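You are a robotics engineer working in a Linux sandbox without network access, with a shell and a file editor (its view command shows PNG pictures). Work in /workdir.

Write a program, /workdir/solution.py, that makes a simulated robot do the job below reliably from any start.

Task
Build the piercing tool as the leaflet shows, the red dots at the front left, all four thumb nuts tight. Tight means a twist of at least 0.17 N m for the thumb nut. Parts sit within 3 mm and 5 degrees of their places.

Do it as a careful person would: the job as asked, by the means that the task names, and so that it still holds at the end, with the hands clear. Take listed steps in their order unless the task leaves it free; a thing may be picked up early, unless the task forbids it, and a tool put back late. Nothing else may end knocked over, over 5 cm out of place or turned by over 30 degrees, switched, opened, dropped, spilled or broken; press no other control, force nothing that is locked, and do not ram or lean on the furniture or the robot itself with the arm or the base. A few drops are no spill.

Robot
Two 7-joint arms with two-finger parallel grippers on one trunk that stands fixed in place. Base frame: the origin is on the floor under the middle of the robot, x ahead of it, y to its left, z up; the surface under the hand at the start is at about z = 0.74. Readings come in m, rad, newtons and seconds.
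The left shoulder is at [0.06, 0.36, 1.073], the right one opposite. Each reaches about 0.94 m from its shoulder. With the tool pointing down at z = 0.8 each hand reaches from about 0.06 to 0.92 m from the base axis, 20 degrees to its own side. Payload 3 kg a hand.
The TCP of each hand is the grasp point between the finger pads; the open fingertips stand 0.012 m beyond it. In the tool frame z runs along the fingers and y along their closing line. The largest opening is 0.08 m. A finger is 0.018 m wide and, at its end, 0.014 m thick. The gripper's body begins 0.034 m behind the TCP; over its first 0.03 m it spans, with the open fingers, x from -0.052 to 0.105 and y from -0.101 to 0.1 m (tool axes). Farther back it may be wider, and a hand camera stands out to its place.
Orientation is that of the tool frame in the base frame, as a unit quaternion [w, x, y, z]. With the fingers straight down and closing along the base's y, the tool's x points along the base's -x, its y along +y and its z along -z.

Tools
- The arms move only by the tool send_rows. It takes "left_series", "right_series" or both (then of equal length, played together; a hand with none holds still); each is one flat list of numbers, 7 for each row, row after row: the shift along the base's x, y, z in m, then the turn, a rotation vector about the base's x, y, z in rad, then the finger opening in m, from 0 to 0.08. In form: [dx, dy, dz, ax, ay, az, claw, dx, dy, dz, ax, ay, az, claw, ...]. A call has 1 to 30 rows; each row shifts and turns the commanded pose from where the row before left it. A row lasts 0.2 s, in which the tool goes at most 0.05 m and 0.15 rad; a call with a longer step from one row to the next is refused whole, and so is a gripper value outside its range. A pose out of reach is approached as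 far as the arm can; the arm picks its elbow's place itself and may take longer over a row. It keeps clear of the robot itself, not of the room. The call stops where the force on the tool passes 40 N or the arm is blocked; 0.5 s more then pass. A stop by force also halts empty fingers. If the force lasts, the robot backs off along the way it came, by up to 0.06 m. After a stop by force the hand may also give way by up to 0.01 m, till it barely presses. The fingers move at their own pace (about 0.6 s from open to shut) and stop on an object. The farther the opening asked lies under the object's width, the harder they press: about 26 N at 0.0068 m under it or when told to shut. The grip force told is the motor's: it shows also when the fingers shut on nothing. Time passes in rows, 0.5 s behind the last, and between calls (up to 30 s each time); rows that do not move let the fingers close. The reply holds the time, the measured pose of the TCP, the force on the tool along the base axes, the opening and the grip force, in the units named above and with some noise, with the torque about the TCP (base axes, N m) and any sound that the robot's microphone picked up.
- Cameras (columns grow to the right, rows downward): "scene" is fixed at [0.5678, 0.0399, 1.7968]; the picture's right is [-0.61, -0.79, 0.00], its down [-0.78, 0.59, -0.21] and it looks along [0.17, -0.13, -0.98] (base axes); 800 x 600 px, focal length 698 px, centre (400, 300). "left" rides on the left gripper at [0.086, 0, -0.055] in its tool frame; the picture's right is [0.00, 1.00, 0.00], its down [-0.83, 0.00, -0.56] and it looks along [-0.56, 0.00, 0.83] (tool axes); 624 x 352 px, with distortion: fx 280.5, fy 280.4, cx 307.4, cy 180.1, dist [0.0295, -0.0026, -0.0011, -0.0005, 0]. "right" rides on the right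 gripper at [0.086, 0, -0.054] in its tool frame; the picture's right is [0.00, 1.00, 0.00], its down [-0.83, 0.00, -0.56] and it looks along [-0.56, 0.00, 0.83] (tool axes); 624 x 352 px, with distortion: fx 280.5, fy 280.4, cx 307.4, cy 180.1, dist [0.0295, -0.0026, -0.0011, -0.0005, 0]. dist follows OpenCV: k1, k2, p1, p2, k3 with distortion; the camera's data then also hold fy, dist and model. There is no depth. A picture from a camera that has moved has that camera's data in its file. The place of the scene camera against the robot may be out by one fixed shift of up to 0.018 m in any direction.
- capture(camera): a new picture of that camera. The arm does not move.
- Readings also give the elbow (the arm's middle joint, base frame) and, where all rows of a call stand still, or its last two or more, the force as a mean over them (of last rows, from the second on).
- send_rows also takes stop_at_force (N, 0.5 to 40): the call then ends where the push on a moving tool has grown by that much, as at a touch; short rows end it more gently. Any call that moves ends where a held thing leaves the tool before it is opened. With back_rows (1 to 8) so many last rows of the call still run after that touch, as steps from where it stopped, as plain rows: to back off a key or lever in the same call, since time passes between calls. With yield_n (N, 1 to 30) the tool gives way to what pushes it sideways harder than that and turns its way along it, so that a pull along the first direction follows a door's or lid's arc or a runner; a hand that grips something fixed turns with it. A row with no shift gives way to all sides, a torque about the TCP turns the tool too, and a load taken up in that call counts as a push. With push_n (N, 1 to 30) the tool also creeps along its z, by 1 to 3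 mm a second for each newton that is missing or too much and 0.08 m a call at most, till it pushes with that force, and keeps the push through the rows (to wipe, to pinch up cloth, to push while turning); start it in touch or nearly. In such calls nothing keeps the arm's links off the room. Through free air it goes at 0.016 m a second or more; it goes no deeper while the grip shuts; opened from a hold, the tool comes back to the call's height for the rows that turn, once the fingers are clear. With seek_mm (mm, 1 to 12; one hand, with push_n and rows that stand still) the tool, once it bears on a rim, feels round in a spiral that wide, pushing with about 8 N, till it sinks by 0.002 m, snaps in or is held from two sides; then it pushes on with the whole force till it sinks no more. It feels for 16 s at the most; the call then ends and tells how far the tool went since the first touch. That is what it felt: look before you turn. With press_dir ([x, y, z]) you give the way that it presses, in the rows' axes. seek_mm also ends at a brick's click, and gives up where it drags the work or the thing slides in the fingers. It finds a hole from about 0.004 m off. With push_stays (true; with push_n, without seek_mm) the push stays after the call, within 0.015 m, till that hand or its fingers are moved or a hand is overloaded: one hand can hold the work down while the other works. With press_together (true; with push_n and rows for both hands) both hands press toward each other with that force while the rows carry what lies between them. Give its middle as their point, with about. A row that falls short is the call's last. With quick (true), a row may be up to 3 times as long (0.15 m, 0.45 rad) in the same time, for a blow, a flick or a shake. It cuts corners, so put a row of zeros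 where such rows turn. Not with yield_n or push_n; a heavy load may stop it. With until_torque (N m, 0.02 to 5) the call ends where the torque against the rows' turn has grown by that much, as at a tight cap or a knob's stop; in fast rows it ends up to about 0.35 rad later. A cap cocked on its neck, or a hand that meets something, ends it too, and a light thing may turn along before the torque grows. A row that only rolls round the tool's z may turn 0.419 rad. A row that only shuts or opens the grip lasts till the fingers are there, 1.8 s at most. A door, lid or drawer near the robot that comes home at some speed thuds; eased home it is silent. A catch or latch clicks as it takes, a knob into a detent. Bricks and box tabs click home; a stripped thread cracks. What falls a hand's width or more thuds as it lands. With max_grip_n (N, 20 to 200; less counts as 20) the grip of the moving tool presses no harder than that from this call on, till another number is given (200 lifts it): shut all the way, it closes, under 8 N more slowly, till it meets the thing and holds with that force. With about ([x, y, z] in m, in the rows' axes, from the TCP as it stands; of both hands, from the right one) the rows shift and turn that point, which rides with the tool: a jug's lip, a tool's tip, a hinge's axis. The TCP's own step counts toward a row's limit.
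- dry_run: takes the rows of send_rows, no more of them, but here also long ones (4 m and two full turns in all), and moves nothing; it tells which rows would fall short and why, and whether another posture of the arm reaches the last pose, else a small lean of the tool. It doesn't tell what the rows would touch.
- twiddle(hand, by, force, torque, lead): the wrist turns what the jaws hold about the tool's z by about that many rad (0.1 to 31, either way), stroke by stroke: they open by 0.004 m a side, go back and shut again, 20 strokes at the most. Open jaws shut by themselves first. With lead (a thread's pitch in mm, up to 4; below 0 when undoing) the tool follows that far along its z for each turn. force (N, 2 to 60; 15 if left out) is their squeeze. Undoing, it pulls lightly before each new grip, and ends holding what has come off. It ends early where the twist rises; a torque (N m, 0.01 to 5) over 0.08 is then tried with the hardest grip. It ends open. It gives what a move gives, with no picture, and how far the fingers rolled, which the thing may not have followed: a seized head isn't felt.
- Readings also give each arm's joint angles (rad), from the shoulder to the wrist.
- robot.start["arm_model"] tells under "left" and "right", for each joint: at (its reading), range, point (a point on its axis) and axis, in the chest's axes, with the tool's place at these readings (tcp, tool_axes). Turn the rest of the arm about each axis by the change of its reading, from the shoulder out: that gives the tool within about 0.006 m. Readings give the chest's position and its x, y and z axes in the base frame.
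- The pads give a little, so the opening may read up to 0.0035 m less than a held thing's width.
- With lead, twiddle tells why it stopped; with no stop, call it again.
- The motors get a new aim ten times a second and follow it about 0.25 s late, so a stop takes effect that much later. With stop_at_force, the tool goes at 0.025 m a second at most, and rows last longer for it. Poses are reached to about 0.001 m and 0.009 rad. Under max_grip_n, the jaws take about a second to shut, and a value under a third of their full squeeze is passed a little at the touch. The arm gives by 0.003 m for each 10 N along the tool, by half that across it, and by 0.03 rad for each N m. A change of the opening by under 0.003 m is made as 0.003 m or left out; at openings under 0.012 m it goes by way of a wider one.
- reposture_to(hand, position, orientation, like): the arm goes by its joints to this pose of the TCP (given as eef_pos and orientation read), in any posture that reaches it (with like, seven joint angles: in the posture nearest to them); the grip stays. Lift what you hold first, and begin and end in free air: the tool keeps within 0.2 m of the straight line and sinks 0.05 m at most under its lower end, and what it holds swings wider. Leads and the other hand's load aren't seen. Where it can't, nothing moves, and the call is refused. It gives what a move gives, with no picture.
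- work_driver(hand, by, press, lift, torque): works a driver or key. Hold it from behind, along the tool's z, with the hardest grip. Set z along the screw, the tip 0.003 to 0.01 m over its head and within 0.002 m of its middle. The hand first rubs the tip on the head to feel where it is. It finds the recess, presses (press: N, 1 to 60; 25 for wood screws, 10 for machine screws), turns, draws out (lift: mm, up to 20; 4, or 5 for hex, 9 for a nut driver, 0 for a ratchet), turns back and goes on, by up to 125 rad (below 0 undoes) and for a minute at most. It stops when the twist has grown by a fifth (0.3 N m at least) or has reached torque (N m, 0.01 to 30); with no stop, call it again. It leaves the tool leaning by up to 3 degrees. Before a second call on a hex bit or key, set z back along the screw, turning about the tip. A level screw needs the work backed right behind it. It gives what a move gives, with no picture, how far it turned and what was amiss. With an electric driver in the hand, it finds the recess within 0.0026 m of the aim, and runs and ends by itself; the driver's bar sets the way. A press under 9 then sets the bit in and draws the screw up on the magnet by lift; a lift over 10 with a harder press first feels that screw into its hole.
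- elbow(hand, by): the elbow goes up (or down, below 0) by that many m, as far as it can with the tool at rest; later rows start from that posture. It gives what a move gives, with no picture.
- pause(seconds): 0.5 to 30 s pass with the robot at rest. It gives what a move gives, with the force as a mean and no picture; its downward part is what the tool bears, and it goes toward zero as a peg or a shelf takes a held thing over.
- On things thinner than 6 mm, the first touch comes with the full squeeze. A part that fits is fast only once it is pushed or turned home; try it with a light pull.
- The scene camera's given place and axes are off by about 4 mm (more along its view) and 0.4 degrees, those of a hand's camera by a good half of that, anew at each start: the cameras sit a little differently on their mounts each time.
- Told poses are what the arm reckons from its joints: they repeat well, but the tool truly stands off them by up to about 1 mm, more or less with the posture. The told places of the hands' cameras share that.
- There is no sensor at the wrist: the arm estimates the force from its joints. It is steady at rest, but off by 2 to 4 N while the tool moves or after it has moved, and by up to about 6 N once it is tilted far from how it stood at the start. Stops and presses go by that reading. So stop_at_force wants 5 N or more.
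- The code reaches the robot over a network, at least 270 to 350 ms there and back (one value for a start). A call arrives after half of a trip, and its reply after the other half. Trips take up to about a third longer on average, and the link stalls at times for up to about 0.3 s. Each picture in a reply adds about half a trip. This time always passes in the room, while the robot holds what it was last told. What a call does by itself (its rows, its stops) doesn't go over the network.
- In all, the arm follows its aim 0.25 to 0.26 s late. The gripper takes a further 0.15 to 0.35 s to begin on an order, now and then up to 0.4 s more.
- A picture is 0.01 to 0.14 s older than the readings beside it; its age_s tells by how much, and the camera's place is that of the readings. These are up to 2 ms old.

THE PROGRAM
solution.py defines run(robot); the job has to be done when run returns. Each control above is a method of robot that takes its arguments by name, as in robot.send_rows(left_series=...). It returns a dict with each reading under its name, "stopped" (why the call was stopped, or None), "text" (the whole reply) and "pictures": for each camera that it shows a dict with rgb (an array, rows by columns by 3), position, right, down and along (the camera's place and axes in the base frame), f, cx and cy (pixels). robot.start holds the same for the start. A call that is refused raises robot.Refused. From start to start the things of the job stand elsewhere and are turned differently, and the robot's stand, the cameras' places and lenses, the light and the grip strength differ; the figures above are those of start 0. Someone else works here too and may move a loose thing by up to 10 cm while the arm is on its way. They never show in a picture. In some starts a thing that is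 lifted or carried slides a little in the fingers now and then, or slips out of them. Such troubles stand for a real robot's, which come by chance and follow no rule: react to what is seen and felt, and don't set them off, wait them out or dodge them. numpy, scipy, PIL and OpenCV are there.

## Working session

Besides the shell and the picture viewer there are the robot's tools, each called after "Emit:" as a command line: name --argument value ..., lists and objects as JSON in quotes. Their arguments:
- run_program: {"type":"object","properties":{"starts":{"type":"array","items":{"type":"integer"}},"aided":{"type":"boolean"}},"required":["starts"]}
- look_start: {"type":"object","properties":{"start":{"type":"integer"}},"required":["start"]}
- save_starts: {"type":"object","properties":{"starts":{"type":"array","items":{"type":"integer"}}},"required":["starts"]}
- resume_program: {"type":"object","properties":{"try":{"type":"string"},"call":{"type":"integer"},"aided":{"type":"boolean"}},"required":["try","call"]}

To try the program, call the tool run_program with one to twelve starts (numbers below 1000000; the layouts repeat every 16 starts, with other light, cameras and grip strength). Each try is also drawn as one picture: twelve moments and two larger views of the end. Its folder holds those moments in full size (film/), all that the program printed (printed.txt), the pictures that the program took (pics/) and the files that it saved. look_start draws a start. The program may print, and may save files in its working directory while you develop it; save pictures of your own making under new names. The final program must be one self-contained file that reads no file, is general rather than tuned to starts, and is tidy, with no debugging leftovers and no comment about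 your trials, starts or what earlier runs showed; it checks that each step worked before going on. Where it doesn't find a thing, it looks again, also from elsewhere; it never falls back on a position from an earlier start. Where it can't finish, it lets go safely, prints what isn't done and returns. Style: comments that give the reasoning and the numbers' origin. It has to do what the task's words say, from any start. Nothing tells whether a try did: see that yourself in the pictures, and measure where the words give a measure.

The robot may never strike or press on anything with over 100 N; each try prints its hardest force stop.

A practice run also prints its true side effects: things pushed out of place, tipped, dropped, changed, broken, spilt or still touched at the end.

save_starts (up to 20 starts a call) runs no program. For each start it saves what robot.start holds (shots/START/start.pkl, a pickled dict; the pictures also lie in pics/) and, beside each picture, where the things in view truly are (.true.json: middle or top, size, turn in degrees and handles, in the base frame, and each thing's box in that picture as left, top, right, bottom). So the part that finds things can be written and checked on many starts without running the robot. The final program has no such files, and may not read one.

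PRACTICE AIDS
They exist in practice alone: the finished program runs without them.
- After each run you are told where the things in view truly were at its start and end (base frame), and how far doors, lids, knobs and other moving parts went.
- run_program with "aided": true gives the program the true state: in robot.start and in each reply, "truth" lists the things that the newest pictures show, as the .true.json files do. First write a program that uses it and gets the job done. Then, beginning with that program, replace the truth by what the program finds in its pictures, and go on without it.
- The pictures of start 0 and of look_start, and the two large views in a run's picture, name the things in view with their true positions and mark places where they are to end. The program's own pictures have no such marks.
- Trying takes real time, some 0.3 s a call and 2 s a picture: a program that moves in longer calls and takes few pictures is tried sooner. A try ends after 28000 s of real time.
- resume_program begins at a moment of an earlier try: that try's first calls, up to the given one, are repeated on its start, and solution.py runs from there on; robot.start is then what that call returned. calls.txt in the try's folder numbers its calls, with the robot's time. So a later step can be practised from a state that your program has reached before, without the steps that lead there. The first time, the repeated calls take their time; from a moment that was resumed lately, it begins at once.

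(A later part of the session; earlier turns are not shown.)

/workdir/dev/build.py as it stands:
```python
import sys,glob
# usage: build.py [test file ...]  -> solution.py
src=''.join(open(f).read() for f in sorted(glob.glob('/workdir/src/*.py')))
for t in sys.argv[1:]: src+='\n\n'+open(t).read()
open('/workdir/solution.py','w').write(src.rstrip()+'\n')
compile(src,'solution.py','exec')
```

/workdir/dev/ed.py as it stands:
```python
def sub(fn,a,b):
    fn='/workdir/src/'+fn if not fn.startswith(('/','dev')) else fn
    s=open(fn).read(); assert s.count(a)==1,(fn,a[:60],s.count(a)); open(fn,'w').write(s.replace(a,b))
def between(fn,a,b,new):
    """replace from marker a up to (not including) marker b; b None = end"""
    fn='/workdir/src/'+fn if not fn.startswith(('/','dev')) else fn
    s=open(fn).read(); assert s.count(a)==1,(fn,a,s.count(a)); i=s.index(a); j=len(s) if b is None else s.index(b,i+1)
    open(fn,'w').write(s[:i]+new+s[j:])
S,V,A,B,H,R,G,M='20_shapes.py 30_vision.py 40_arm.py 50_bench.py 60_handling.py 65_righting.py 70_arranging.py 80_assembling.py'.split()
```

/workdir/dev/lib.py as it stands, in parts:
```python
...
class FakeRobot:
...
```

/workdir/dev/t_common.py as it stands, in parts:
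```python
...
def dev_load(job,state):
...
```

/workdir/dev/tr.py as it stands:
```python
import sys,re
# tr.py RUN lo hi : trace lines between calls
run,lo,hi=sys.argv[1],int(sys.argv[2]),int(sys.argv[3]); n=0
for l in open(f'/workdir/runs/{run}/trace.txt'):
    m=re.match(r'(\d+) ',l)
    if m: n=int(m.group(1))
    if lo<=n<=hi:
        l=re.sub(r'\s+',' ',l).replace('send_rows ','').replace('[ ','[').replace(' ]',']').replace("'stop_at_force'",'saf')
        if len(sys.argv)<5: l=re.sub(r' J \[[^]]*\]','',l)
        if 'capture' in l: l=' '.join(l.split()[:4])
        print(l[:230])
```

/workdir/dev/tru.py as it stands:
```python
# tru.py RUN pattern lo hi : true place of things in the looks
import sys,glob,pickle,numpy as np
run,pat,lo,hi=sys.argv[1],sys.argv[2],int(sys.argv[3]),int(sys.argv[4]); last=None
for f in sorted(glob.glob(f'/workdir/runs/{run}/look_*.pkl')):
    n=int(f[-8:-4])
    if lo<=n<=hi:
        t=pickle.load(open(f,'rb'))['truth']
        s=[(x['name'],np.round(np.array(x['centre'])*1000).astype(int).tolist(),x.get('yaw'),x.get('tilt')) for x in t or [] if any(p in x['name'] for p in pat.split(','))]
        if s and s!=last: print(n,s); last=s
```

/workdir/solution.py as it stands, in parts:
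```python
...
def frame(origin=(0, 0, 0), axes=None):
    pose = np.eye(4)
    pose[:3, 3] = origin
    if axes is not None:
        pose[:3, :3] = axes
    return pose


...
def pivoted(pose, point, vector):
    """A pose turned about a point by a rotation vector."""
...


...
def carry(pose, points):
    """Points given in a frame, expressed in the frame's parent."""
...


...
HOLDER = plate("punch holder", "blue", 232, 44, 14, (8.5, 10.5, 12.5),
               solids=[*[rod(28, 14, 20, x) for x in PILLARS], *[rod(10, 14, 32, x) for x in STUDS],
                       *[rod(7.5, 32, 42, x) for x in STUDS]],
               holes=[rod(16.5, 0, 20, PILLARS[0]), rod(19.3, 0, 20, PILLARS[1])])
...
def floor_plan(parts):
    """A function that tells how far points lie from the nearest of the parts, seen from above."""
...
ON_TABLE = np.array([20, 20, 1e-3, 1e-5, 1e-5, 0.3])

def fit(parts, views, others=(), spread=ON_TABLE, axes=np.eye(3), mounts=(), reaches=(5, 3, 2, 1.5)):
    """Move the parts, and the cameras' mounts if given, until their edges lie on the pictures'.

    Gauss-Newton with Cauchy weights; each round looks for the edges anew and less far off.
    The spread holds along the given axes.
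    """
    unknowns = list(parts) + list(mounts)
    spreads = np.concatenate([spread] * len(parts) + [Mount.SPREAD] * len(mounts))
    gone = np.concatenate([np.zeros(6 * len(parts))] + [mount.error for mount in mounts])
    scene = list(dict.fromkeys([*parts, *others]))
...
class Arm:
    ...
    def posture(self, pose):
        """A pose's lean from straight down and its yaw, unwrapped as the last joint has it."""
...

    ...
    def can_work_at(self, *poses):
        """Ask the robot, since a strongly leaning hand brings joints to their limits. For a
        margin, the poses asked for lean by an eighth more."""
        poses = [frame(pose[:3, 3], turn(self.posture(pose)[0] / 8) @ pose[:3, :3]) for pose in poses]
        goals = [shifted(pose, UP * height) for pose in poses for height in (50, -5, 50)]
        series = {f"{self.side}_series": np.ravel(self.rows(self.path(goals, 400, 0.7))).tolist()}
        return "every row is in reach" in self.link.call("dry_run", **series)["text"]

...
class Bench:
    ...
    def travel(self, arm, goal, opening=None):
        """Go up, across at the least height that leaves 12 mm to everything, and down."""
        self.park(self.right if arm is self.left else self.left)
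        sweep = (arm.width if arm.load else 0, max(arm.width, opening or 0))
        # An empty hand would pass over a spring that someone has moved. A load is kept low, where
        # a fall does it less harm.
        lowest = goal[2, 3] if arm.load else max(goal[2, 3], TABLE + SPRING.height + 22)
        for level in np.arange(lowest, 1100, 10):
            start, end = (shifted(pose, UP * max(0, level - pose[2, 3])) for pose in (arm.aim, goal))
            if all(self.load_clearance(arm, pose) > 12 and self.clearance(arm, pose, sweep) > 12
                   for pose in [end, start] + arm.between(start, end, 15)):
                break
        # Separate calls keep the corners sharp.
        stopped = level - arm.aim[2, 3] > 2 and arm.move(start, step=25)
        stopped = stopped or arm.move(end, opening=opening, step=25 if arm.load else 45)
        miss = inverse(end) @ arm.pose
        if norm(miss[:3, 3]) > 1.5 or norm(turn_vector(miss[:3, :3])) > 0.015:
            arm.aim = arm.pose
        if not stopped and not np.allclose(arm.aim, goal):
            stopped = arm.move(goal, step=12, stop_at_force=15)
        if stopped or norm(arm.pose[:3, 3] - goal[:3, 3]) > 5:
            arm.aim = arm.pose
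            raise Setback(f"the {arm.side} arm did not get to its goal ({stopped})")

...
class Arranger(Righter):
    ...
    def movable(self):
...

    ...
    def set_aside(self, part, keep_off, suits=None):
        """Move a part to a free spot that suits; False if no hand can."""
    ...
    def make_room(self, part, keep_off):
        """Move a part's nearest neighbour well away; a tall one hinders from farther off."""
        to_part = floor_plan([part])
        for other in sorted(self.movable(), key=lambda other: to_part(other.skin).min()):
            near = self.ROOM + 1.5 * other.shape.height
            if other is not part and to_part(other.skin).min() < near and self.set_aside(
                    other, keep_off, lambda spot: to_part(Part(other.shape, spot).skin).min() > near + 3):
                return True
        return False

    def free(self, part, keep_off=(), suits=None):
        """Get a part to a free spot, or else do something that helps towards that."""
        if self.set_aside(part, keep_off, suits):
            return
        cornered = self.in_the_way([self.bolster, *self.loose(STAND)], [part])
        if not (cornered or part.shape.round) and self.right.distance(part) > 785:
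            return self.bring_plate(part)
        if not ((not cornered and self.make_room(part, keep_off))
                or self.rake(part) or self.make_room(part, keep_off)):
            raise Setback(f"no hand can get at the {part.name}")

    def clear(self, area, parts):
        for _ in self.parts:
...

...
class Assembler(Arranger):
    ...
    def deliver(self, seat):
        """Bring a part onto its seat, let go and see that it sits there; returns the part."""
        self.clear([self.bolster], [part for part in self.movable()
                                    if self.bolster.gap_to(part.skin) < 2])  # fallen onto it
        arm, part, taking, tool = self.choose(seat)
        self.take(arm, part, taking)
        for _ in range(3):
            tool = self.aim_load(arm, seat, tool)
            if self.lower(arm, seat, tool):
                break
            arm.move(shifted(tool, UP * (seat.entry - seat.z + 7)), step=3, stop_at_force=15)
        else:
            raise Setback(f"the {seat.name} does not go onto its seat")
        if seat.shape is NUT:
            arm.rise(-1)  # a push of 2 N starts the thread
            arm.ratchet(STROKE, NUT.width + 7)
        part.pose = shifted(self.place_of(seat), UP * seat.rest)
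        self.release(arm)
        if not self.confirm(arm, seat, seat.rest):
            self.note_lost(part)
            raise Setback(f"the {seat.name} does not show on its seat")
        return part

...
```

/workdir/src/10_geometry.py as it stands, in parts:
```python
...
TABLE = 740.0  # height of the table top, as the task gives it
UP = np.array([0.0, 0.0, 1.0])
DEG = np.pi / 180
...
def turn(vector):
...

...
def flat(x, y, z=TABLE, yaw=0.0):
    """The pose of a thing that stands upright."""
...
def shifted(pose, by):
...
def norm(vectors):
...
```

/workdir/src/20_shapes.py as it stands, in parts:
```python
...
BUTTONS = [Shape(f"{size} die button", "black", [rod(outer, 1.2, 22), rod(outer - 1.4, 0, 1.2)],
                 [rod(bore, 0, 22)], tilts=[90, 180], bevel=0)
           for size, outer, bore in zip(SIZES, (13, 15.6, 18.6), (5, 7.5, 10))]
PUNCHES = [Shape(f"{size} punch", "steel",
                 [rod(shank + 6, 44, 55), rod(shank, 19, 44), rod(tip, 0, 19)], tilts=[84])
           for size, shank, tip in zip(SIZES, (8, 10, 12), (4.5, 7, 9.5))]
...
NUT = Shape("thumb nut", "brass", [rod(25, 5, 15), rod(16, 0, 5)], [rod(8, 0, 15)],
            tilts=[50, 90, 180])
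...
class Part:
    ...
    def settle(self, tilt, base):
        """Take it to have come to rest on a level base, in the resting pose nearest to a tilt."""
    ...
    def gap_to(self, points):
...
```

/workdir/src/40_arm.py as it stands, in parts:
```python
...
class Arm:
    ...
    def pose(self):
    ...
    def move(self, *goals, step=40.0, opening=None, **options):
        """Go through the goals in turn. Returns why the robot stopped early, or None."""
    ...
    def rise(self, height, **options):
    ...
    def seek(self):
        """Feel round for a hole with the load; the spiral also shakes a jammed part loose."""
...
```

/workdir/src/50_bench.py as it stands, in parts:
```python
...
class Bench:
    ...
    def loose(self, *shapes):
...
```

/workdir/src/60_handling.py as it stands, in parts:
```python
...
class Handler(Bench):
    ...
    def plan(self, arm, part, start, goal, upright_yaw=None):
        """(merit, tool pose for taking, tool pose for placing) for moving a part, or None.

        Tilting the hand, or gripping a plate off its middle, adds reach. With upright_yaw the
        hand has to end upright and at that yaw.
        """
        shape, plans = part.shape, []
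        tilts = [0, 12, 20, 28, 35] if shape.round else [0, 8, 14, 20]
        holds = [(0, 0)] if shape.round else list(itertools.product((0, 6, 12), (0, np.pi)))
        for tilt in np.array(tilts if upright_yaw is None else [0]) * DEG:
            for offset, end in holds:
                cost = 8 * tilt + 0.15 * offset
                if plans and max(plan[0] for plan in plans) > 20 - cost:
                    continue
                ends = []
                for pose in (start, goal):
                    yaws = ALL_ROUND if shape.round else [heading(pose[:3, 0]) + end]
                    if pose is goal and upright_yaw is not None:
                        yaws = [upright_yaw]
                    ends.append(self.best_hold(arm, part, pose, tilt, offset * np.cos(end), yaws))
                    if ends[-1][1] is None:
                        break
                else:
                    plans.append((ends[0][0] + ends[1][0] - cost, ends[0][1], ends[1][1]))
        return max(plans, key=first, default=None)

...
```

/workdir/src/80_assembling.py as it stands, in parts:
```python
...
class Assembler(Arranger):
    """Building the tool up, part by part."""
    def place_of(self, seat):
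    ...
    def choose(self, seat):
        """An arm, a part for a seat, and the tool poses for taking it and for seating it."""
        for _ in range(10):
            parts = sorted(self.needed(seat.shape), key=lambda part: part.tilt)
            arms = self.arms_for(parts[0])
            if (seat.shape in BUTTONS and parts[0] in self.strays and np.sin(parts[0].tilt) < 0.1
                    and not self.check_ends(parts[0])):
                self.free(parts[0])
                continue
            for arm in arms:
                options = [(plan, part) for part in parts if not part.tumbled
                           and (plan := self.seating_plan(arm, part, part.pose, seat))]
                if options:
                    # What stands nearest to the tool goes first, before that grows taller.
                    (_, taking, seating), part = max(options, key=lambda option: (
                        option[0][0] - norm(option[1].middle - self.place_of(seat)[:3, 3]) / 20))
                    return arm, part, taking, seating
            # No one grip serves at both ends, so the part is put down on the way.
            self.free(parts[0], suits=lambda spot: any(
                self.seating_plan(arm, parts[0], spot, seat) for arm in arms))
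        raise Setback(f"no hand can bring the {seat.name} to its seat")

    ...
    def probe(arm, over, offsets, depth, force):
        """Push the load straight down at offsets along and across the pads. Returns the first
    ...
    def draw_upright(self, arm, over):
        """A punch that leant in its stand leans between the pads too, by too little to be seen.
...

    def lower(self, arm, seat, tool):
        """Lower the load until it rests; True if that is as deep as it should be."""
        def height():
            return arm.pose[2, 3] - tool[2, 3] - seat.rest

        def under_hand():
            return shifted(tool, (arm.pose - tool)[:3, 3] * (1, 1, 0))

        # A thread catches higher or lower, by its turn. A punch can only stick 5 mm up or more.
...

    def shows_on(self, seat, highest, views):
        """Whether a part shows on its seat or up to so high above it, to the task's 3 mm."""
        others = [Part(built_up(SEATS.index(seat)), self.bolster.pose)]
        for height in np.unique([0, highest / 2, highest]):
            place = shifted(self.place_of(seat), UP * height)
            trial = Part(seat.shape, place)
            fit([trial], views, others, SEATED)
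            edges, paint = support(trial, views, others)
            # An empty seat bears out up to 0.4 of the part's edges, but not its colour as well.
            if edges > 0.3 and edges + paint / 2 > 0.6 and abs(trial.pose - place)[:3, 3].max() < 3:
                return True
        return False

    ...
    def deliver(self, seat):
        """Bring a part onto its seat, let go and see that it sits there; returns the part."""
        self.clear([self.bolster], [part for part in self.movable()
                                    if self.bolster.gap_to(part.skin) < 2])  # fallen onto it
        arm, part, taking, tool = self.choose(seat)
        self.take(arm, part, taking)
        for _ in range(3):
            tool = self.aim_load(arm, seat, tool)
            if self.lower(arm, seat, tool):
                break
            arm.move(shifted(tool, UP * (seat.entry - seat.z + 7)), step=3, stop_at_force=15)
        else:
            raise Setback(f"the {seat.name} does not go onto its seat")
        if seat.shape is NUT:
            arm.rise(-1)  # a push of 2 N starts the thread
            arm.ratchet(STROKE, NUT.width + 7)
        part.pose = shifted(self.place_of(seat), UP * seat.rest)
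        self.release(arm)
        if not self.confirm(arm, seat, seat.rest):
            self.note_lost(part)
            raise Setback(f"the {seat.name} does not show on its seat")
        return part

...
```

```bash
cd /workdir && python3 dev/tru.py 059_start119 "nut" 0 1020 | awk '{print}' | sed "s/'thumb nut', //g" | cut -c1-150 | awk 'NR<3 || $1>690' | head -40; python3 dev/tr.py 059_start119 738 748 | grep -v support | cut -c1-130;  python3 dev/tr.py 059_start119 815 824 | grep -v support| cut -c1-130
```

```text
3 [([622, -25, 747], -62.0, 0)]
749 [([622, -26, 747], -61.0, 0)]
829 [([621, -35, 751], -45.0, 52)]
909 [([620, -43, 753], -7.0, 90)]
987 [([590, -40, 764], -35.0, 89)]
994 [([589, -40, 753], -34.0, 90)]
1010 [([591, -39, 761], 82.0, 18)]
1017 [([588, -42, 747], 80.0, 0)]
738 1684.3 r 1 [0. 0. 0.] 0.0 -> [622.7 -30.3 799.4] F [1.6, 2.1, 1.5] w 0.0 21.8 
739 1685.4 r 1 [0. 0. 23.01] 0.0 -> [622.3 -30.9 821.6] F [0.2, 0.0, -0.3] w 0.0 22.0 
740 1686.4 r 1 [0.22 0.11 0.] 0.0 -> [622.3 -30.4 821.9] F [0.1, 0.4, -0.1] w 0.0 22.0 
741 1689.1 r 4 [0. 0. -47.01] 0.0 {saf: 15} -> [622.6 -30.4 775.2] F [2.4, -0.9, 0.3] w 0.0 21.5 
742 1691.9 r 12 [0. 0. -12.] 0.0 {saf: 6} -> [622.8 -29.9 769.9] F [2.5, -0.1, 1.2] w 0.0 22.1 stopped in row 10 (right hand): the
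743 1693.1 r 1 [0.2 -0.32 -2.] 0.0 -> [622.7 -30.3 769.9] F [1.3, -1.1, 6.5] w 0.0 21.8 
744 1697.4 r 17 [-8.68 -49.24 0.] 0.0 {saf: 20} -> [614.8 -79.8 768.2] F [3.1, 1.4, 1.2] w 0.0 21.8 
745 1698.8 r 3 [0. 0. 20.] 0.0 -> [614.8 -80.1 787.8] F [3.2, -1.3, -1.7] w 0.0 21.5 
746 1700.2 r 2 [0. 0. 35.1] 0.0 -> [614.4 -80.2 822.3] F [3.0, -1.8, -0.5] w 0.0 22.2 
747 1702.0 r 1 [0.49 -0.34 0.] 80.0 -> [614.4 -79.8 823.3] F [3.0, -0.5, 0.0] w 80.1 0.0 
748 1703.7 r 2 [0. 0. -18.01] 80.0 {saf: 15} -> [615.2 -80.6 805.2] F [2.5, -0.4, 0.0] w 80.1 0.1 
815 1854.1 r 2 [1.24 -0.89 -21.01] 80.0 {saf: 15} -> [622.1 -30.3 799.8] F [1.8, -0.3, 2.1] w 80.1 0.1 
816 1854.1 capture r
817 1856.3 r 1 [0. 0. 0.] 0.0 -> [622.1 -30.2 800.3] F [1.3, -0.1, 0.6] w 0.0 20.4 
818 1857.3 r 1 [0. 0. 23.01] 0.0 -> [623. -30.4 823.5] F [2.9, 0.7, -0.7] w 0.0 19.9 
819 1858.4 r 1 [0.3 0.51 0.] 0.0 -> [622. -30. 823.4] F [-0.4, 1.4, 0.7] w 0.0 20.3 
820 1861.1 r 4 [0. 0. -47.01] 0.0 {saf: 15} -> [622.3 -29.9 776.6] F [2.2, 0.4, 1.1] w 0.0 20.6 
821 1862.1 r 1 [0.64 0.02 -1.61] 0.0 -> [622.7 -29.9 774.7] F [0.8, 0.1, 0.5] w 0.0 20.5 
822 1864.8 r 11 [0. 0. -11.] 0.0 {saf: 6} -> [622.9 -30. 769.7] F [2.0, 0.2, 1.9] w 0.0 20.5 stopped in row 9 (right hand): the fo
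823 1865.8 r 1 [0.04 0.12 -2.] 0.0 -> [623.2 -30. 769.7] F [2.2, -1.1, 4.9] w 0.0 20.2 
824 1868.8 r 11 [-5.21 -29.54 0.] 0.0 {saf: 20} -> [617.4 -59.7 767.5] F [1.4, -0.2, 1.0] w 0.0 20.0 
```

```bash
cd /workdir && cat > /tmp/e.py <<'EOF'
exec(open('dev/ed.py').read())
between(M,'''    def lower(self''','''    def shows_on(''','''    def start_button(self, arm, over):
        """Rubbing a button over the rim could swivel it in the fingers, so it is only pushed.
        Its chamfer finds the hole from 1.1 mm off, and once it is 2.5 mm deep it stays there."""
        offsets = 1.3 * np.array([(0, 0), (1, 0), (-1, 0), (0, 1), (0, -1), (2, 0), (-2, 0)])
        if self.probe(arm, over, offsets, depth=5.5, force=12) is None:
            return False
        arm.rise(-5, step=1, stop_at_force=10)
        return True

    def lower(self, arm, seat, tool):
        """Lower the load until it rests; True if that is as deep as it should be."""
        def height():
            return arm.pose[2, 3] - tool[2, 3] - seat.rest

        over = shifted(tool, UP * (seat.entry - seat.z + 3))
        arm.move(shifted(over, UP * 4), step=12)
        if seat.shape in BUTTONS:
            return self.start_button(arm, over)
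        arm.settle(over, within=0.6)
        # A thread catches higher or lower, by its turn. A punch can only stick 5 mm up or more.
        slack = 3.3 if seat.shape in (NUT, *PUNCHES) else 2
        for _ in range(2):
            arm.move(shifted(tool, UP * (seat.rest - 3)), step=2, stop_at_force=6)
            if height() < 1.2:
                break
            if seat.shape in PUNCHES and arm.pose[2, 3] > over[2, 3] - 12:
                self.draw_upright(arm, over)
                continue
            arm.seek()
            tool = shifted(tool, (arm.pose - tool)[:3, 3] * (1, 1, 0))
            if height() < slack:
                break
        return height() < slack

''')
sub(M,"            if self.lower(arm, seat, tool):\n","            if self.lower(arm, seat, tool) and arm.loaded:\n")
sub(M,'''                        option[0][0] - norm(option[1].middle - self.place_of(seat)[:3, 3]) / 20))''','''                        option[0][0] / 2 - min(self.bolster.gap_to(option[1].skin), 50)))''')
sub(H,'''        holds = [(0, 0)] if''','''        if shape.round and goal[2, 3] < TABLE + 1:
            tilts += [-12, -20]  # leans away from the tall tool, but sees too flat for seating
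        holds = [(0, 0)] if''')
sub(H,"cost = 8 * tilt + 0.15 * offset","cost = max(8 * tilt, -30 * tilt) + 0.15 * offset")
EOF
python3 /tmp/e.py; cat > /tmp/t.py <<'EOF'
exec(open('/workdir/dev/lib.py').read())
job=Assembler(FakeRobot()); k=dev_load(job,open('/workdir/runs/059_start119/state_0733.pkl','rb').read())
part=job.loose(NUT)[0]; spot=flat(620,-280); spot2=flat(620,200)
for gap in (1,5,13,22):
  row=[]
  for x,y in [(x,s*(54.5+gap)) for s in (-1,1) for x in (-110,-75,-50,0,50,75,110)]+[(s*(130.5+gap),y) for s in (-1,1) for y in (-30,0,30)]:
    part.pose=job.bolster.pose@flat(x,y,0); r=''
    for arm,sp in ((job.right,spot),(job.left,spot2)):
        p=job.plan(arm,part,part.pose,sp)
        r+= '-' if p is None else str(round(-np.arcsin(-p[1][2,0])/DEG))
        r+='/' if arm is job.right else ''
    row.append(r)
  print(gap,' '.join(row))
EOF
python3 /tmp/t.py
```

```text
1 35/35 -/- -/- -/- -/- -/- -/- -/- -/- -/- -/- -/- -/- -/- -/- -/- -/- -/- -/- -/-
5 35/35 35/35 -20/-20 -20/-20 -20/-20 35/35 35/35 -/- -/- -/- -/- -/- -/- -/- -/- -/- -/- 35/- -/- 35/-
13 35/35 35/35 -20/-20 -20/-20 -20/-20 35/35 35/35 -/0 -/- -/- -/- -12/- -12/- -12/- 12/28 -/- -/- 28/- -/- 35/-
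22 0/0 35/35 -12/-12 -12/-12 -12/-12 35/35 0/0 -/0 -/0 -/0 0/- 0/- 0/- 0/- 0/28 20/20 -/35 28/- 20/- 35/-
```

```bash
cd /workdir && cat > /tmp/e.py <<'EOF'
exec(open('dev/ed.py').read())
sub(M,'''        self.clear([self.bolster], [part for part in self.movable()
                                    if self.bolster.gap_to(part.skin) < 2])  # fallen onto it
''','''        self.clear([self.bolster], [part for part in self.movable()
                                    if self.bolster.gap_to(part.skin) < 2])  # fallen onto it
        if seat.shape is HOLDER:
            self.clear([self.bolster], self.loose(NUT))  # it would bar the hand's way to these
''')
sub(V,'''def fit(parts, views, others=(), spread=ON_TABLE, axes=np.eye(3), mounts=(), reaches=(5, 3, 2, 1.5)):''','''def fit(parts, views, others=(), spread=ON_TABLE, axes=np.eye(3), mounts=(),
        reaches=(5, 3, 2, 1.5)):''')
sub(A,'''        poses = [frame(pose[:3, 3], turn(self.posture(pose)[0] / 8) @ pose[:3, :3]) for pose in poses]''','''        poses = [pivoted(pose, pose[:3, 3], self.posture(pose)[0] / 8) for pose in poses]''')
sub(B,'''            start, end = (shifted(pose, UP * max(0, level - pose[2, 3])) for pose in (arm.aim, goal))''','''            start, end = (shifted(at, UP * max(0, level - at[2, 3])) for at in (arm.aim, goal))''')
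between(G,'''        to_part = floor_plan([part])
        for other in sorted''','''    def free(self''','''        def gap(other, pose):
            return to_part(carry(pose, other.shape.skin)).min() - 1.5 * other.shape.height

        to_part = floor_plan([part])
        for other in sorted(self.movable(), key=lambda other: to_part(other.skin).min()):
            if other is not part and gap(other, other.pose) < self.ROOM and self.set_aside(
                    other, keep_off, lambda spot: gap(other, spot) > self.ROOM + 3):
                return True
        return False

''')
EOF
python3 /tmp/e.py; python3 dev/build.py dev/t_common.py; python3 -m py_compile solution.py && awk 'length>100{print FILENAME": "FNR}' src/*.py; rm -rf src_bak3; cp -r src src_bak3
```

```text
(no output)
```

Emit:
run_program --starts '[122,123,124,125,126,127,128,129,130,131]' --aided true

```text
start 122: the program crashed; ended at 4666 s after 2201 calls; force stops 0; side effects: none; picture: runs/060_start122/film.png
truly, at the start (base frame, m): bolster middle [0.77, -0.12, 0.796], turned -105.0 degrees; die plate middle [0.923, -0.286, 0.747], turned -101.0 degrees; small die button middle [0.673, 0.108, 0.751], turned -85.0 degrees; small punch middle [0.885, 0.131, 0.773], turned -57.0 degrees; medium die button middle [0.784, 0.11, 0.751], turned -120.0 degrees; medium punch middle [0.913, 0.09, 0.773], turned -57.0 degrees; large die button middle [0.718, 0.164, 0.751], turned -85.0 degrees; large punch middle [0.858, 0.173, 0.773], turned -57.0 degrees; spacer middle [0.717, 0.072, 0.746], turned -83.0 degrees; spacer middle [0.667, 0.01, 0.746], turned -77.0 degrees; stripper plate middle [0.785, -0.385, 0.745], turned -84.0 degrees; die spring middle [0.589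, 0.144, 0.77], turned -123.0 degrees; die spring middle [0.662, 0.176, 0.77], turned -89.0 degrees; punch holder middle [0.701, -0.51, 0.761], turned 3.0 degrees; backing plate middle [0.634, -0.342, 0.75], turned -89.0 degrees; thumb nut middle [0.628, -0.032, 0.747], turned -89.0 degrees
truly, at the end (base frame, m): bolster middle [0.694, -0.048, 0.796], turned -89.0 degrees; die plate middle [0.694, -0.048, 0.772], turned -89.0 degrees; small punch middle [0.85, 0.142, 0.773], turned -57.0 degrees; medium punch middle [0.878, 0.099, 0.773], turned -57.0 degrees; large punch middle [0.824, 0.184, 0.773], turned -58.0 degrees; stripper plate middle [0.693, -0.048, 0.796], turned -89.0 degrees; die spring middle [0.69, 0.052, 0.795], turned -124.0 degrees; die spring middle [0.695, -0.145, 0.795], turned 112.0 degrees; punch holder middle [0.696, -0.383, 0.776], turned -34.0 degrees; backing plate middle [0.634, -0.342, 0.75], turned -89.0 degrees; thumb nut middle [0.6, -0.029, 0.747], turned -89.0 degrees; thumb nut middle [0.695, -0.1, 0.808], turned -39.0 degrees; thumb nut middle [0.73, -0.282, 0.747], turned -67.0 degrees
105 setback: what was held has slipped out
671 setback: what was held has slipped out
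938 setback: what was held has slipped out
not to be seen: punch holder
1095 setback: the punch holder has not been found
not to be seen: punch holder
1248 setback: the punch holder has not been found
not to be seen: punch holder
1409 setback: the punch holder has not been found
not to be seen: punch holder
1558 setback: the punch holder has not been found
not to be seen: punch holder
1709 setback: the punch holder has not been found
not to be seen: punch holder
1863 setback: the punch holder has not been found
not to be seen: punch holder
2022 setback: the punch holder has not been found
not to be seen: punch holder
2179 setback: the punch holder has not been found
not done: punch holder, small punch, medium punch, large punch, backing plate, upper left thumb nut, upper right thumb nut
call limit

start 123: the program ran to its end; ended at 1881 s after 825 calls; force stops 0; side effects: none; picture: runs/060_start123/film.png
truly, at the start (base frame, m): bolster middle [0.814, -0.12, 0.796], turned -68.0 degrees; die plate middle [0.903, -0.364, 0.747], turned -97.0 degrees; small die button middle [0.804, 0.129, 0.751], turned -85.0 degrees; small punch middle [0.907, 0.131, 0.773], turned -85.0 degrees; medium die button middle [0.685, 0.008, 0.751], turned -66.0 degrees; medium punch middle [0.911, 0.081, 0.773], turned -85.0 degrees; large die button middle [0.83, 0.076, 0.751], turned -99.0 degrees; large punch middle [0.902, 0.181, 0.773], turned -85.0 degrees; spacer middle [0.625, 0.023, 0.746], turned -124.0 degrees; spacer middle [0.802, 0.172, 0.746], turned -75.0 degrees; stripper plate middle [0.774, -0.353, 0.745], turned -121.0 degrees; die spring middle [0.603, 0.117, 0.77], turned -106.0 degrees; die spring middle [0.711, 0.205, 0.77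], turned -65.0 degrees; punch holder middle [0.821, -0.503, 0.761], turned -4.0 degrees; backing plate middle [0.657, -0.345, 0.75], turned -106.0 degrees; thumb nut middle [0.62, -0.031, 0.747], turned -85.0 degrees
truly, at the end (base frame, m): bolster middle [0.691, -0.051, 0.796], turned -87.0 degrees; die plate middle [0.69, -0.051, 0.772], turned -87.0 degrees; small punch middle [0.689, -0.025, 0.823], turned 5.0 degrees; medium punch middle [0.691, -0.049, 0.823], turned -11.0 degrees; large punch middle [0.692, -0.076, 0.823], turned -43.0 degrees; spacer middle [0.694, -0.103, 0.785], turned -24.0 degrees; stripper plate middle [0.69, -0.051, 0.796], turned -87.0 degrees; die spring middle [0.684, 0.048, 0.795], turned -106.0 degrees; die spring middle [0.697, -0.149, 0.795], turned 135.0 degrees; punch holder middle [0.691, -0.051, 0.847], turned -87.0 degrees; backing plate middle [0.691, -0.051, 0.85], turned -87.0 degrees; thumb nut middle [0.694, -0.103, 0.808], turned -120.0 degrees; thumb nut middle [0.694, -0.103, 0.867], turned -43.0 degrees; thumb nut middle [0.687, 0.001, 0.867], turned 55.0 degrees; thumb nut middle [0.687, 0.001, 0.808], turned -80.0 degrees
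195 setback: the die plate does not show where it should be
all is built

start 124: the program ran to its end; ended at 1907 s after 839 calls; force stops 0; side effects: none; picture: runs/060_start124/film.png
truly, at the start (base frame, m): bolster middle [0.822, -0.121, 0.796], turned -95.0 degrees; die plate middle [0.891, -0.338, 0.747], turned -60.0 degrees; small die button middle [0.745, 0.057, 0.751], turned -80.0 degrees; small punch middle [0.927, 0.137, 0.773], turned -100.0 degrees; medium die button middle [0.651, 0.07, 0.751], turned -79.0 degrees; medium punch middle [0.918, 0.088, 0.773], turned -100.0 degrees; large die button middle [0.767, 0.125, 0.751], turned -56.0 degrees; large punch middle [0.936, 0.186, 0.773], turned -100.0 degrees; spacer middle [0.798, 0.071, 0.746], turned -92.0 degrees; spacer middle [0.618, 0.033, 0.746], turned -109.0 degrees; stripper plate middle [0.775, -0.335, 0.745], turned -92.0 degrees; die spring middle [0.631, 0.224, 0.77], turned -71.0 degrees; die spring middle [0.71, 0.188, 0.77], turned -94.0 degrees; punch holder middle [0.797, -0.466, 0.761], turned -10.0 degrees; backing plate middle [0.691, -0.308, 0.75], turned -111.0 degrees; thumb nut middle [0.614, -0.166, 0.747], turned -71.0 degrees
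truly, at the end (base frame, m): bolster middle [0.697, -0.048, 0.796], turned -90.0 degrees; die plate middle [0.698, -0.048, 0.772], turned -90.0 degrees; small punch middle [0.697, -0.022, 0.823], turned -20.0 degrees; medium punch middle [0.697, -0.046, 0.823], turned -29.0 degrees; large punch middle [0.697, -0.073, 0.823], turned 141.0 degrees; spacer middle [0.697, -0.1, 0.785], turned -52.0 degrees; stripper plate middle [0.697, -0.048, 0.796], turned -90.0 degrees; die spring middle [0.697, -0.146, 0.795], turned 127.0 degrees; die spring middle [0.698, 0.051, 0.795], turned -104.0 degrees; punch holder middle [0.697, -0.048, 0.847], turned -90.0 degrees; backing plate middle [0.697, -0.048, 0.85], turned -90.0 degrees; thumb nut middle [0.697, 0.004, 0.808], turned 1.0 degrees; thumb nut middle [0.698, 0.004, 0.867], turned 48.0 degrees; thumb nut middle [0.697, -0.1, 0.867], turned -45.0 degrees; thumb nut middle [0.697, -0.1, 0.808], turned -13.0 degrees
all is built

start 125: the program ran to its end; ended at 1890 s after 863 calls; force stops 1, the hardest at 40 N; side effects: none; picture: runs/060_start125/film.png
truly, at the start (base frame, m): bolster middle [0.819, -0.12, 0.796], turned -98.0 degrees; die plate middle [0.904, -0.352, 0.747], turned -60.0 degrees; small die button middle [0.668, 0.15, 0.751], turned -86.0 degrees; small punch middle [0.876, 0.114, 0.773], turned -107.0 degrees; medium die button middle [0.653, 0.038, 0.751], turned -123.0 degrees; medium punch middle [0.861, 0.067, 0.773], turned -107.0 degrees; large die button middle [0.719, 0.003, 0.751], turned -101.0 degrees; large punch middle [0.891, 0.162, 0.773], turned -107.0 degrees; spacer middle [0.769, 0.059, 0.746], turned -68.0 degrees; spacer middle [0.755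, 0.109, 0.746], turned -81.0 degrees; stripper plate middle [0.764, -0.365, 0.745], turned -57.0 degrees; die spring middle [0.68, 0.214, 0.77], turned -66.0 degrees; die spring middle [0.761, 0.23, 0.77], turned -99.0 degrees; punch holder middle [0.676, -0.474, 0.761], turned 2.0 degrees; backing plate middle [0.615, -0.343, 0.75], turned -91.0 degrees; thumb nut middle [0.694, -0.038, 0.747], turned -81.0 degrees
truly, at the end (base frame, m): bolster middle [0.701, -0.03, 0.796], turned -87.0 degrees; die plate middle [0.701, -0.03, 0.772], turned -87.0 degrees; small punch middle [0.7, -0.004, 0.823], turned -10.0 degrees; medium punch middle [0.701, -0.028, 0.823], turned -19.0 degrees; large punch middle [0.702, -0.055, 0.823], turned -40.0 degrees; spacer middle [0.704, -0.082, 0.785], turned 50.0 degrees; stripper plate middle [0.701, -0.03, 0.796], turned -87.0 degrees; die spring middle [0.695, 0.07, 0.795], turned -76.0 degrees; die spring middle [0.706, -0.128, 0.795], turned 101.0 degrees; punch holder middle [0.701, -0.03, 0.847], turned -87.0 degrees; backing plate middle [0.701, -0.03, 0.85], turned -87.0 degrees; thumb nut middle [0.698, 0.022, 0.867], turned 0.0 degrees; thumb nut middle [0.698, 0.022, 0.808], turned -163.0 degrees; thumb nut middle [0.704, -0.082, 0.808], turned -50.0 degrees; thumb nut middle [0.704, -0.082, 0.867], turned -37.0 degrees
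79 setback: the medium die button does not show where it should be
STOP 183 stopped in row 8 (right hand): the force on the tool passed its limit at 40 N (the readings are from after the
all is built

start 126: the program ran to its end; ended at 1746 s after 759 calls; force stops 1, the hardest at 40 N; side effects: none; picture: runs/060_start126/film.png
truly, at the start (base frame, m): bolster middle [0.754, -0.14, 0.796], turned -89.0 degrees; die plate middle [0.884, -0.254, 0.747], turned -86.0 degrees; small die button middle [0.729, 0.209, 0.751], turned -82.0 degrees; small punch middle [0.862, 0.035, 0.773], turned -99.0 degrees; medium die button middle [0.785, 0.033, 0.751], turned -123.0 degrees; medium punch middle [0.854, -0.014, 0.773], turned -99.0 degrees; large die button middle [0.661, 0.03, 0.751], turned -66.0 degrees; large punch middle [0.869, 0.084, 0.773], turned -99.0 degrees; spacer middle [0.615, 0.014, 0.746], turned -94.0 degrees; spacer middle [0.603, 0.103, 0.746], turned -69.0 degrees; stripper plate middle [0.802, -0.344, 0.745], turned -77.0 degrees; die spring middle [0.603, 0.148, 0.77], turned -99.0 degrees; die spring middle [0.693, 0.169, 0.77], turned -97.0 degrees; punch holder middle [0.759, -0.494, 0.761], turned 17.0 degrees; backing plate middle [0.594, -0.335, 0.75], turned -89.0 degrees; thumb nut middle [0.615, -0.069, 0.747], turned -115.0 degrees
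truly, at the end (base frame, m): bolster middle [0.702, -0.026, 0.796], turned -88.0 degrees; die plate middle [0.703, -0.026, 0.772], turned -88.0 degrees; small punch middle [0.702, 0.0, 0.823], turned 0.0 degrees; medium punch middle [0.703, -0.024, 0.823], turned -3.0 degrees; large punch middle [0.704, -0.051, 0.823], turned -38.0 degrees; spacer middle [0.705, -0.078, 0.785], turned 71.0 degrees; stripper plate middle [0.703, -0.026, 0.796], turned -88.0 degrees; die spring middle [0.707, -0.124, 0.795], turned 110.0 degrees; die spring middle [0.697, 0.073, 0.795], turned -108.0 degrees; punch holder middle [0.703, -0.026, 0.847], turned -88.0 degrees; backing plate middle [0.702, -0.026, 0.85], turned -88.0 degrees; thumb nut middle [0.705, -0.078, 0.808], turned -23.0 degrees; thumb nut middle [0.705, -0.078, 0.867], turned 1.0 degrees; thumb nut middle [0.7, 0.026, 0.808], turned -33.0 degrees; thumb nut middle [0.7, 0.026, 0.867], turned -8.0 degrees
STOP 114 stopped in row 14 (right hand): the force on the tool passed its limit at 40 N (the readings are from after th
all is built

start 127: the program ran to its end; ended at 6027 s after 2162 calls; force stops 4, the hardest at 57 N; side effects: none; picture: runs/060_start127/film.png
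truly, at the start (base frame, m): bolster middle [0.806, -0.112, 0.796], turned -115.0 degrees; die plate middle [0.891, -0.319, 0.747], turned -121.0 degrees; small die button middle [0.768, 0.17, 0.751], turned -76.0 degrees; small punch middle [0.865, 0.146, 0.773], turned -116.0 degrees; medium die button middle [0.759, 0.055, 0.751], turned -88.0 degrees; medium punch middle [0.843, 0.101, 0.773], turned -116.0 degrees; large die button middle [0.767, 0.105, 0.751], turned -99.0 degrees; large punch middle [0.887, 0.191, 0.773], turned -116.0 degrees; spacer middle [0.681, 0.054, 0.746], turned -81.0 degrees; spacer middle [0.684, 0.143, 0.746], turned -107.0 degrees; stripper plate middle [0.742, -0.355, 0.745], turned -91.0 degrees; die spring middle [0.601, 0.141, 0.77], turned -108.0 degrees; die spring middle [0.674, 0.205, 0.77], turned -101.0 degrees; punch holder middle [0.871, -0.491, 0.761], turned 12.0 degrees; backing plate middle [0.617, -0.34, 0.75], turned -91.0 degrees; thumb nut middle [0.596, -0.07, 0.747], turned -84.0 degrees
truly, at the end (base frame, m): bolster middle [0.685, -0.058, 0.796], turned -85.0 degrees; die plate middle [0.686, -0.058, 0.772], turned -85.0 degrees; small punch middle [0.683, -0.033, 0.823], turned -32.0 degrees; medium punch middle [0.685, -0.057, 0.823], turned 1.0 degrees; large punch middle [0.687, -0.083, 0.823], turned -49.0 degrees; spacer middle [0.681, -0.006, 0.785], turned -101.0 degrees; spacer middle [0.69, -0.11, 0.785], turned 2.0 degrees; stripper plate middle [0.685, -0.058, 0.796], turned -85.0 degrees; die spring middle [0.694, -0.157, 0.795], turned 111.0 degrees; die spring middle [0.676, 0.04, 0.795], turned -111.0 degrees; punch holder middle [0.686, -0.059, 0.847], turned -85.0 degrees;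 backing plate middle [0.686, -0.059, 0.861], turned -84.0 degrees; thumb nut middle [0.69, -0.11, 0.808], turned 20.0 degrees; thumb nut middle [0.681, -0.006, 0.808], turned 64.0 degrees; thumb nut middle [0.678, -0.005, 0.878], turned -121.0 degrees; thumb nut middle [0.61, -0.218, 0.747], turned -90.0 degrees
634 setback: what was held has slipped out
733 setback: what was held has slipped out
892 setback: the upper left thumb nut does not get tight
993 setback: the upper left thumb nut does not get tight
STOP 1064 stopped in row 12 (left hand): the force on the tool passed its limit at 57 N (the readings are from after the
1064 setback: the hand was stopped at the upper left thumb nut
1161 setback: the upper left thumb nut does not get tight
1258 setback: the upper left thumb nut does not get tight
1353 setback: the upper left thumb nut does not get tight
1452 setback: the upper left thumb nut does not get tight
STOP 1529 stopped in row 27 (left hand): the force on the tool passed its limit at 51 N (the readings are from after the
1529 setback: the hand was stopped at the upper left thumb nut
1624 setback: the upper left thumb nut does not get tight
1720 setback: the upper left thumb nut does not get tight
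STOP 1786 stopped in row 26 (left hand): the force on the tool passed its limit at 53 N (the readings are from after the
1786 setback: the hand was stopped at the upper left thumb nut
1884 setback: the upper left thumb nut does not get tight
1980 setback: the upper left thumb nut does not get tight
2078 setback: the upper left thumb nut does not get tight
STOP 2155 stopped in row 12 (left hand): the force on the tool passed its limit at 54 N (the readings are from after the
2155 setback: the hand was stopped at the upper left thumb nut
giving up: 15 attempts have failed
not done: upper left thumb nut, upper right thumb nut

start 128: the program ran to its end; ended at 1828 s after 806 calls; force stops 1, the hardest at 40 N; side effects: none; picture: runs/060_start128/film.png
truly, at the start (base frame, m): bolster middle [0.793, -0.109, 0.796], turned -82.0 degrees; die plate middle [0.901, -0.27, 0.747], turned -92.0 degrees; small die button middle [0.678, 0.186, 0.751], turned -86.0 degrees; small punch middle [0.881, 0.172, 0.773], turned -118.0 degrees; medium die button middle [0.754, 0.067, 0.751], turned -124.0 degrees; medium punch middle [0.857, 0.128, 0.773], turned -118.0 degrees; large die button middle [0.782, 0.107, 0.751], turned -69.0 degrees; large punch middle [0.904, 0.216, 0.773], turned -118.0 degrees; spacer middle [0.608, -0.054, 0.746], turned -90.0 degrees; spacer middle [0.679, 0.127, 0.746], turned -55.0 degrees; stripper plate middle [0.75, -0.371, 0.745], turned -88.0 degrees; die spring middle [0.624, 0.12, 0.77], turned -118.0 degrees; die spring middle [0.719, 0.175, 0.77], turned -81.0 degrees; punch holder middle [0.767, -0.509, 0.761], turned -16.0 degrees; backing plate middle [0.654, -0.356, 0.75], turned -126.0 degrees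; thumb nut middle [0.703, -0.031, 0.747], turned -60.0 degrees
truly, at the end (base frame, m): bolster middle [0.694, -0.049, 0.796], turned -87.0 degrees; die plate middle [0.694, -0.049, 0.772], turned -87.0 degrees; small punch middle [0.693, -0.023, 0.823], turned -26.0 degrees; medium punch middle [0.694, -0.047, 0.823], turned -29.0 degrees; large punch middle [0.695, -0.074, 0.823], turned -70.0 degrees; spacer middle [0.696, -0.101, 0.785], turned 136.0 degrees; stripper plate middle [0.694, -0.049, 0.796], turned -87.0 degrees; die spring middle [0.688, 0.051, 0.795], turned -118.0 degrees; die spring middle [0.698, -0.147, 0.795], turned 119.0 degrees; punch holder middle [0.694, -0.049, 0.847], turned -87.0 degrees; backing plate middle [0.694, -0.049, 0.85], turned -87.0 degrees; thumb nut middle [0.696, -0.101, 0.808], turned 99.0 degrees; thumb nut middle [0.691, 0.003, 0.808], turned 9.0 degrees; thumb nut middle [0.696, -0.101, 0.867], turned -7.0 degrees; thumb nut middle [0.691, 0.003, 0.867], turned -54.0 degrees
STOP 172 stopped in row 8 (left hand): the force on the tool passed its limit at 40 N (the readings are from after the 
613 setback: what was held has slipped out
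all is built

start 129: the program ran to its end; ended at 1772 s after 784 calls; force stops 0; side effects: none; picture: runs/060_start129/film.png
truly, at the start (base frame, m): bolster middle [0.769, -0.139, 0.796], turned -98.0 degrees; die plate middle [0.914, -0.234, 0.747], turned -79.0 degrees; small die button middle [0.799, 0.204, 0.751], turned -110.0 degrees; small punch middle [0.897, 0.12, 0.773], turned -71.0 degrees; medium die button middle [0.779, 0.028, 0.751], turned -67.0 degrees; medium punch middle [0.913, 0.073, 0.773], turned -71.0 degrees; large die button middle [0.795, 0.143, 0.751], turned -108.0 degrees; large punch middle [0.88, 0.167, 0.773], turned -71.0 degrees; spacer middle [0.636, 0.066, 0.746], turned -78.0 degrees; spacer middle [0.695, 0.069, 0.746], turned -72.0 degrees; stripper plate middle [0.788, -0.355, 0.745], turned -76.0 degrees; die spring middle [0.656, 0.237, 0.77], turned -64.0 degrees; die spring middle [0.73, 0.219, 0.77], turned -105.0 degrees; punch holder middle [0.719, -0.5, 0.761], turned -17.0 degrees; backing plate middle [0.641, -0.363, 0.75], turned -75.0 degrees; thumb nut middle [0.594, -0.089, 0.747], turned -96.0 degrees
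truly, at the end (base frame, m): bolster middle [0.702, -0.028, 0.796], turned -87.0 degrees; die plate middle [0.702, -0.028, 0.772], turned -88.0 degrees; small punch middle [0.701, -0.002, 0.823], turned 14.0 degrees; medium punch middle [0.703, -0.026, 0.823], turned 8.0 degrees; large punch middle [0.704, -0.053, 0.823], turned -16.0 degrees; spacer middle [0.705, -0.08, 0.785], turned 58.0 degrees; stripper plate middle [0.702, -0.028, 0.796], turned -88.0 degrees; die spring middle [0.707, -0.126, 0.795], turned 134.0 degrees; die spring middle [0.697, 0.072, 0.795], turned -115.0 degrees; punch holder middle [0.702, -0.028, 0.847], turned -87.0 degrees; backing plate middle [0.702, -0.028, 0.85], turned -88.0 degrees; thumb nut middle [0.705, -0.08, 0.867], turned -6.0 degrees; thumb nut middle [0.705, -0.08, 0.808], turned 11.0 degrees; thumb nut middle [0.7, 0.024, 0.867], turned -24.0 degrees; thumb nut middle [0.7, 0.024, 0.808], turned -64.0 degrees
all is built

start 130: the program ran to its end; ended at 2144 s after 977 calls; force stops 0; side effects: none; picture: runs/060_start130/film.png
truly, at the start (base frame, m): bolster middle [0.817, -0.107, 0.796], turned -118.0 degrees; die plate middle [0.928, -0.324, 0.747], turned -108.0 degrees; small die button middle [0.761, 0.147, 0.751], turned -97.0 degrees; small punch middle [0.841, 0.18, 0.773], turned -97.0 degrees; medium die button middle [0.76, 0.068, 0.751], turned -56.0 degrees; medium punch middle [0.835, 0.131, 0.773], turned -97.0 degrees; large die button middle [0.821, 0.045, 0.751], turned -79.0 degrees; large punch middle [0.848, 0.23, 0.773], turned -97.0 degrees; spacer middle [0.687, 0.046, 0.746], turned -63.0 degrees; spacer middle [0.664, 0.111, 0.746], turned -79.0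 degrees; stripper plate middle [0.824, -0.322, 0.745], turned -111.0 degrees; die spring middle [0.674, 0.184, 0.77], turned -75.0 degrees; die spring middle [0.771, 0.243, 0.77], turned -88.0 degrees; punch holder middle [0.766, -0.498, 0.761], turned 12.0 degrees; backing plate middle [0.693, -0.358, 0.75], turned -81.0 degrees; thumb nut middle [0.637, -0.012, 0.747], turned -121.0 degrees
truly, at the end (base frame, m): bolster middle [0.715, -0.02, 0.796], turned -88.0 degrees; die plate middle [0.716, -0.02, 0.772], turned -88.0 degrees; small punch middle [0.715, 0.006, 0.823], turned -28.0 degrees; medium punch middle [0.716, -0.018, 0.823], turned -37.0 degrees; large punch middle [0.717, -0.045, 0.823], turned -78.0 degrees; spacer middle [0.717, -0.072, 0.785], turned 49.0 degrees; stripper plate middle [0.715, -0.02, 0.796], turned -88.0 degrees; die spring middle [0.712, 0.081, 0.795], turned -85.0 degrees; die spring middle [0.718, -0.118, 0.795], turned 103.0 degrees; punch holder middle [0.716, -0.02, 0.847], turned -88.0 degrees; backing plate middle [0.715, -0.02, 0.85], turned -88.0 degrees; thumb nut middle [0.717, -0.072, 0.808], turned 5.0 degrees; thumb nut middle [0.714, 0.032, 0.867], turned -14.0 degrees; thumb nut middle [0.714, 0.032, 0.808], turned -16.0 degrees; thumb nut middle [0.717, -0.072, 0.867], turned -5.0 degrees
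345 setback: the medium die button does not show where it should be
531 setback: what was held has slipped out
all is built

start 131: the program ran to its end; ended at 1958 s after 883 calls; force stops 0; side effects: none; picture: runs/060_start131/film.png
truly, at the start (base frame, m): bolster middle [0.786, -0.113, 0.796], turned -78.0 degrees; die plate middle [0.868, -0.35, 0.747], turned -73.0 degrees; small die button middle [0.803, 0.177, 0.751], turned -92.0 degrees; small punch middle [0.854, 0.165, 0.773], turned -87.0 degrees; medium die button middle [0.67, 0.033, 0.751], turned -70.0 degrees; medium punch middle [0.857, 0.115, 0.773], turned -87.0 degrees; large die button middle [0.764, 0.133, 0.751], turned -64.0 degrees; large punch middle [0.852, 0.215, 0.773], turned -87.0 degrees; spacer middle [0.698, 0.083, 0.746], turned -119.0 degrees; spacer middle [0.635, 0.098, 0.746], turned -98.0 degrees; stripper plate middle [0.715, -0.337, 0.745], turned -99.0 degrees; die spring middle [0.717, 0.246, 0.77], turned -94.0 degrees; die spring middle [0.782, 0.257, 0.77], turned -78.0 degrees; punch holder middle [0.695, -0.458, 0.761], turned 4.0 degrees; backing plate middle [0.603, -0.332, 0.75], turned -94.0 degrees; thumb nut middle [0.647, -0.021, 0.747], turned -64.0 degrees
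truly, at the end (base frame, m): bolster middle [0.69, -0.051, 0.796], turned -87.0 degrees; die plate middle [0.69, -0.051, 0.772], turned -87.0 degrees; small punch middle [0.689, -0.025, 0.823], turned 21.0 degrees; medium punch middle [0.69, -0.049, 0.823], turned -9.0 degrees; large punch middle [0.692, -0.076, 0.823], turned -47.0 degrees; spacer middle [0.693, -0.103, 0.785], turned 11.0 degrees; spacer middle [0.687, 0.001, 0.785], turned -98.0 degrees; stripper plate middle [0.69, -0.051, 0.796], turned -87.0 degrees; die spring middle [0.696, -0.149, 0.795], turned 95.0 degrees; die spring middle [0.684, 0.047, 0.795], turned -102.0 degrees; punch holder middle [0.69, -0.051, 0.847], turned -87.0 degrees; backing plate middle [0.69, -0.051, 0.85], turned -87.0 degrees; thumb nut middle [0.693, -0.103, 0.808], turned 47.0 degrees; thumb nut middle [0.687, 0.001, 0.867], turned 66.0 degrees; thumb nut middle [0.687, 0.001, 0.808], turned 34.0 degrees; thumb nut middle [0.693, -0.103, 0.867], turned 147.0 degrees
58 setback: the medium die button does not show where it should be
753 setback: what was held has slipped out
all is built
```

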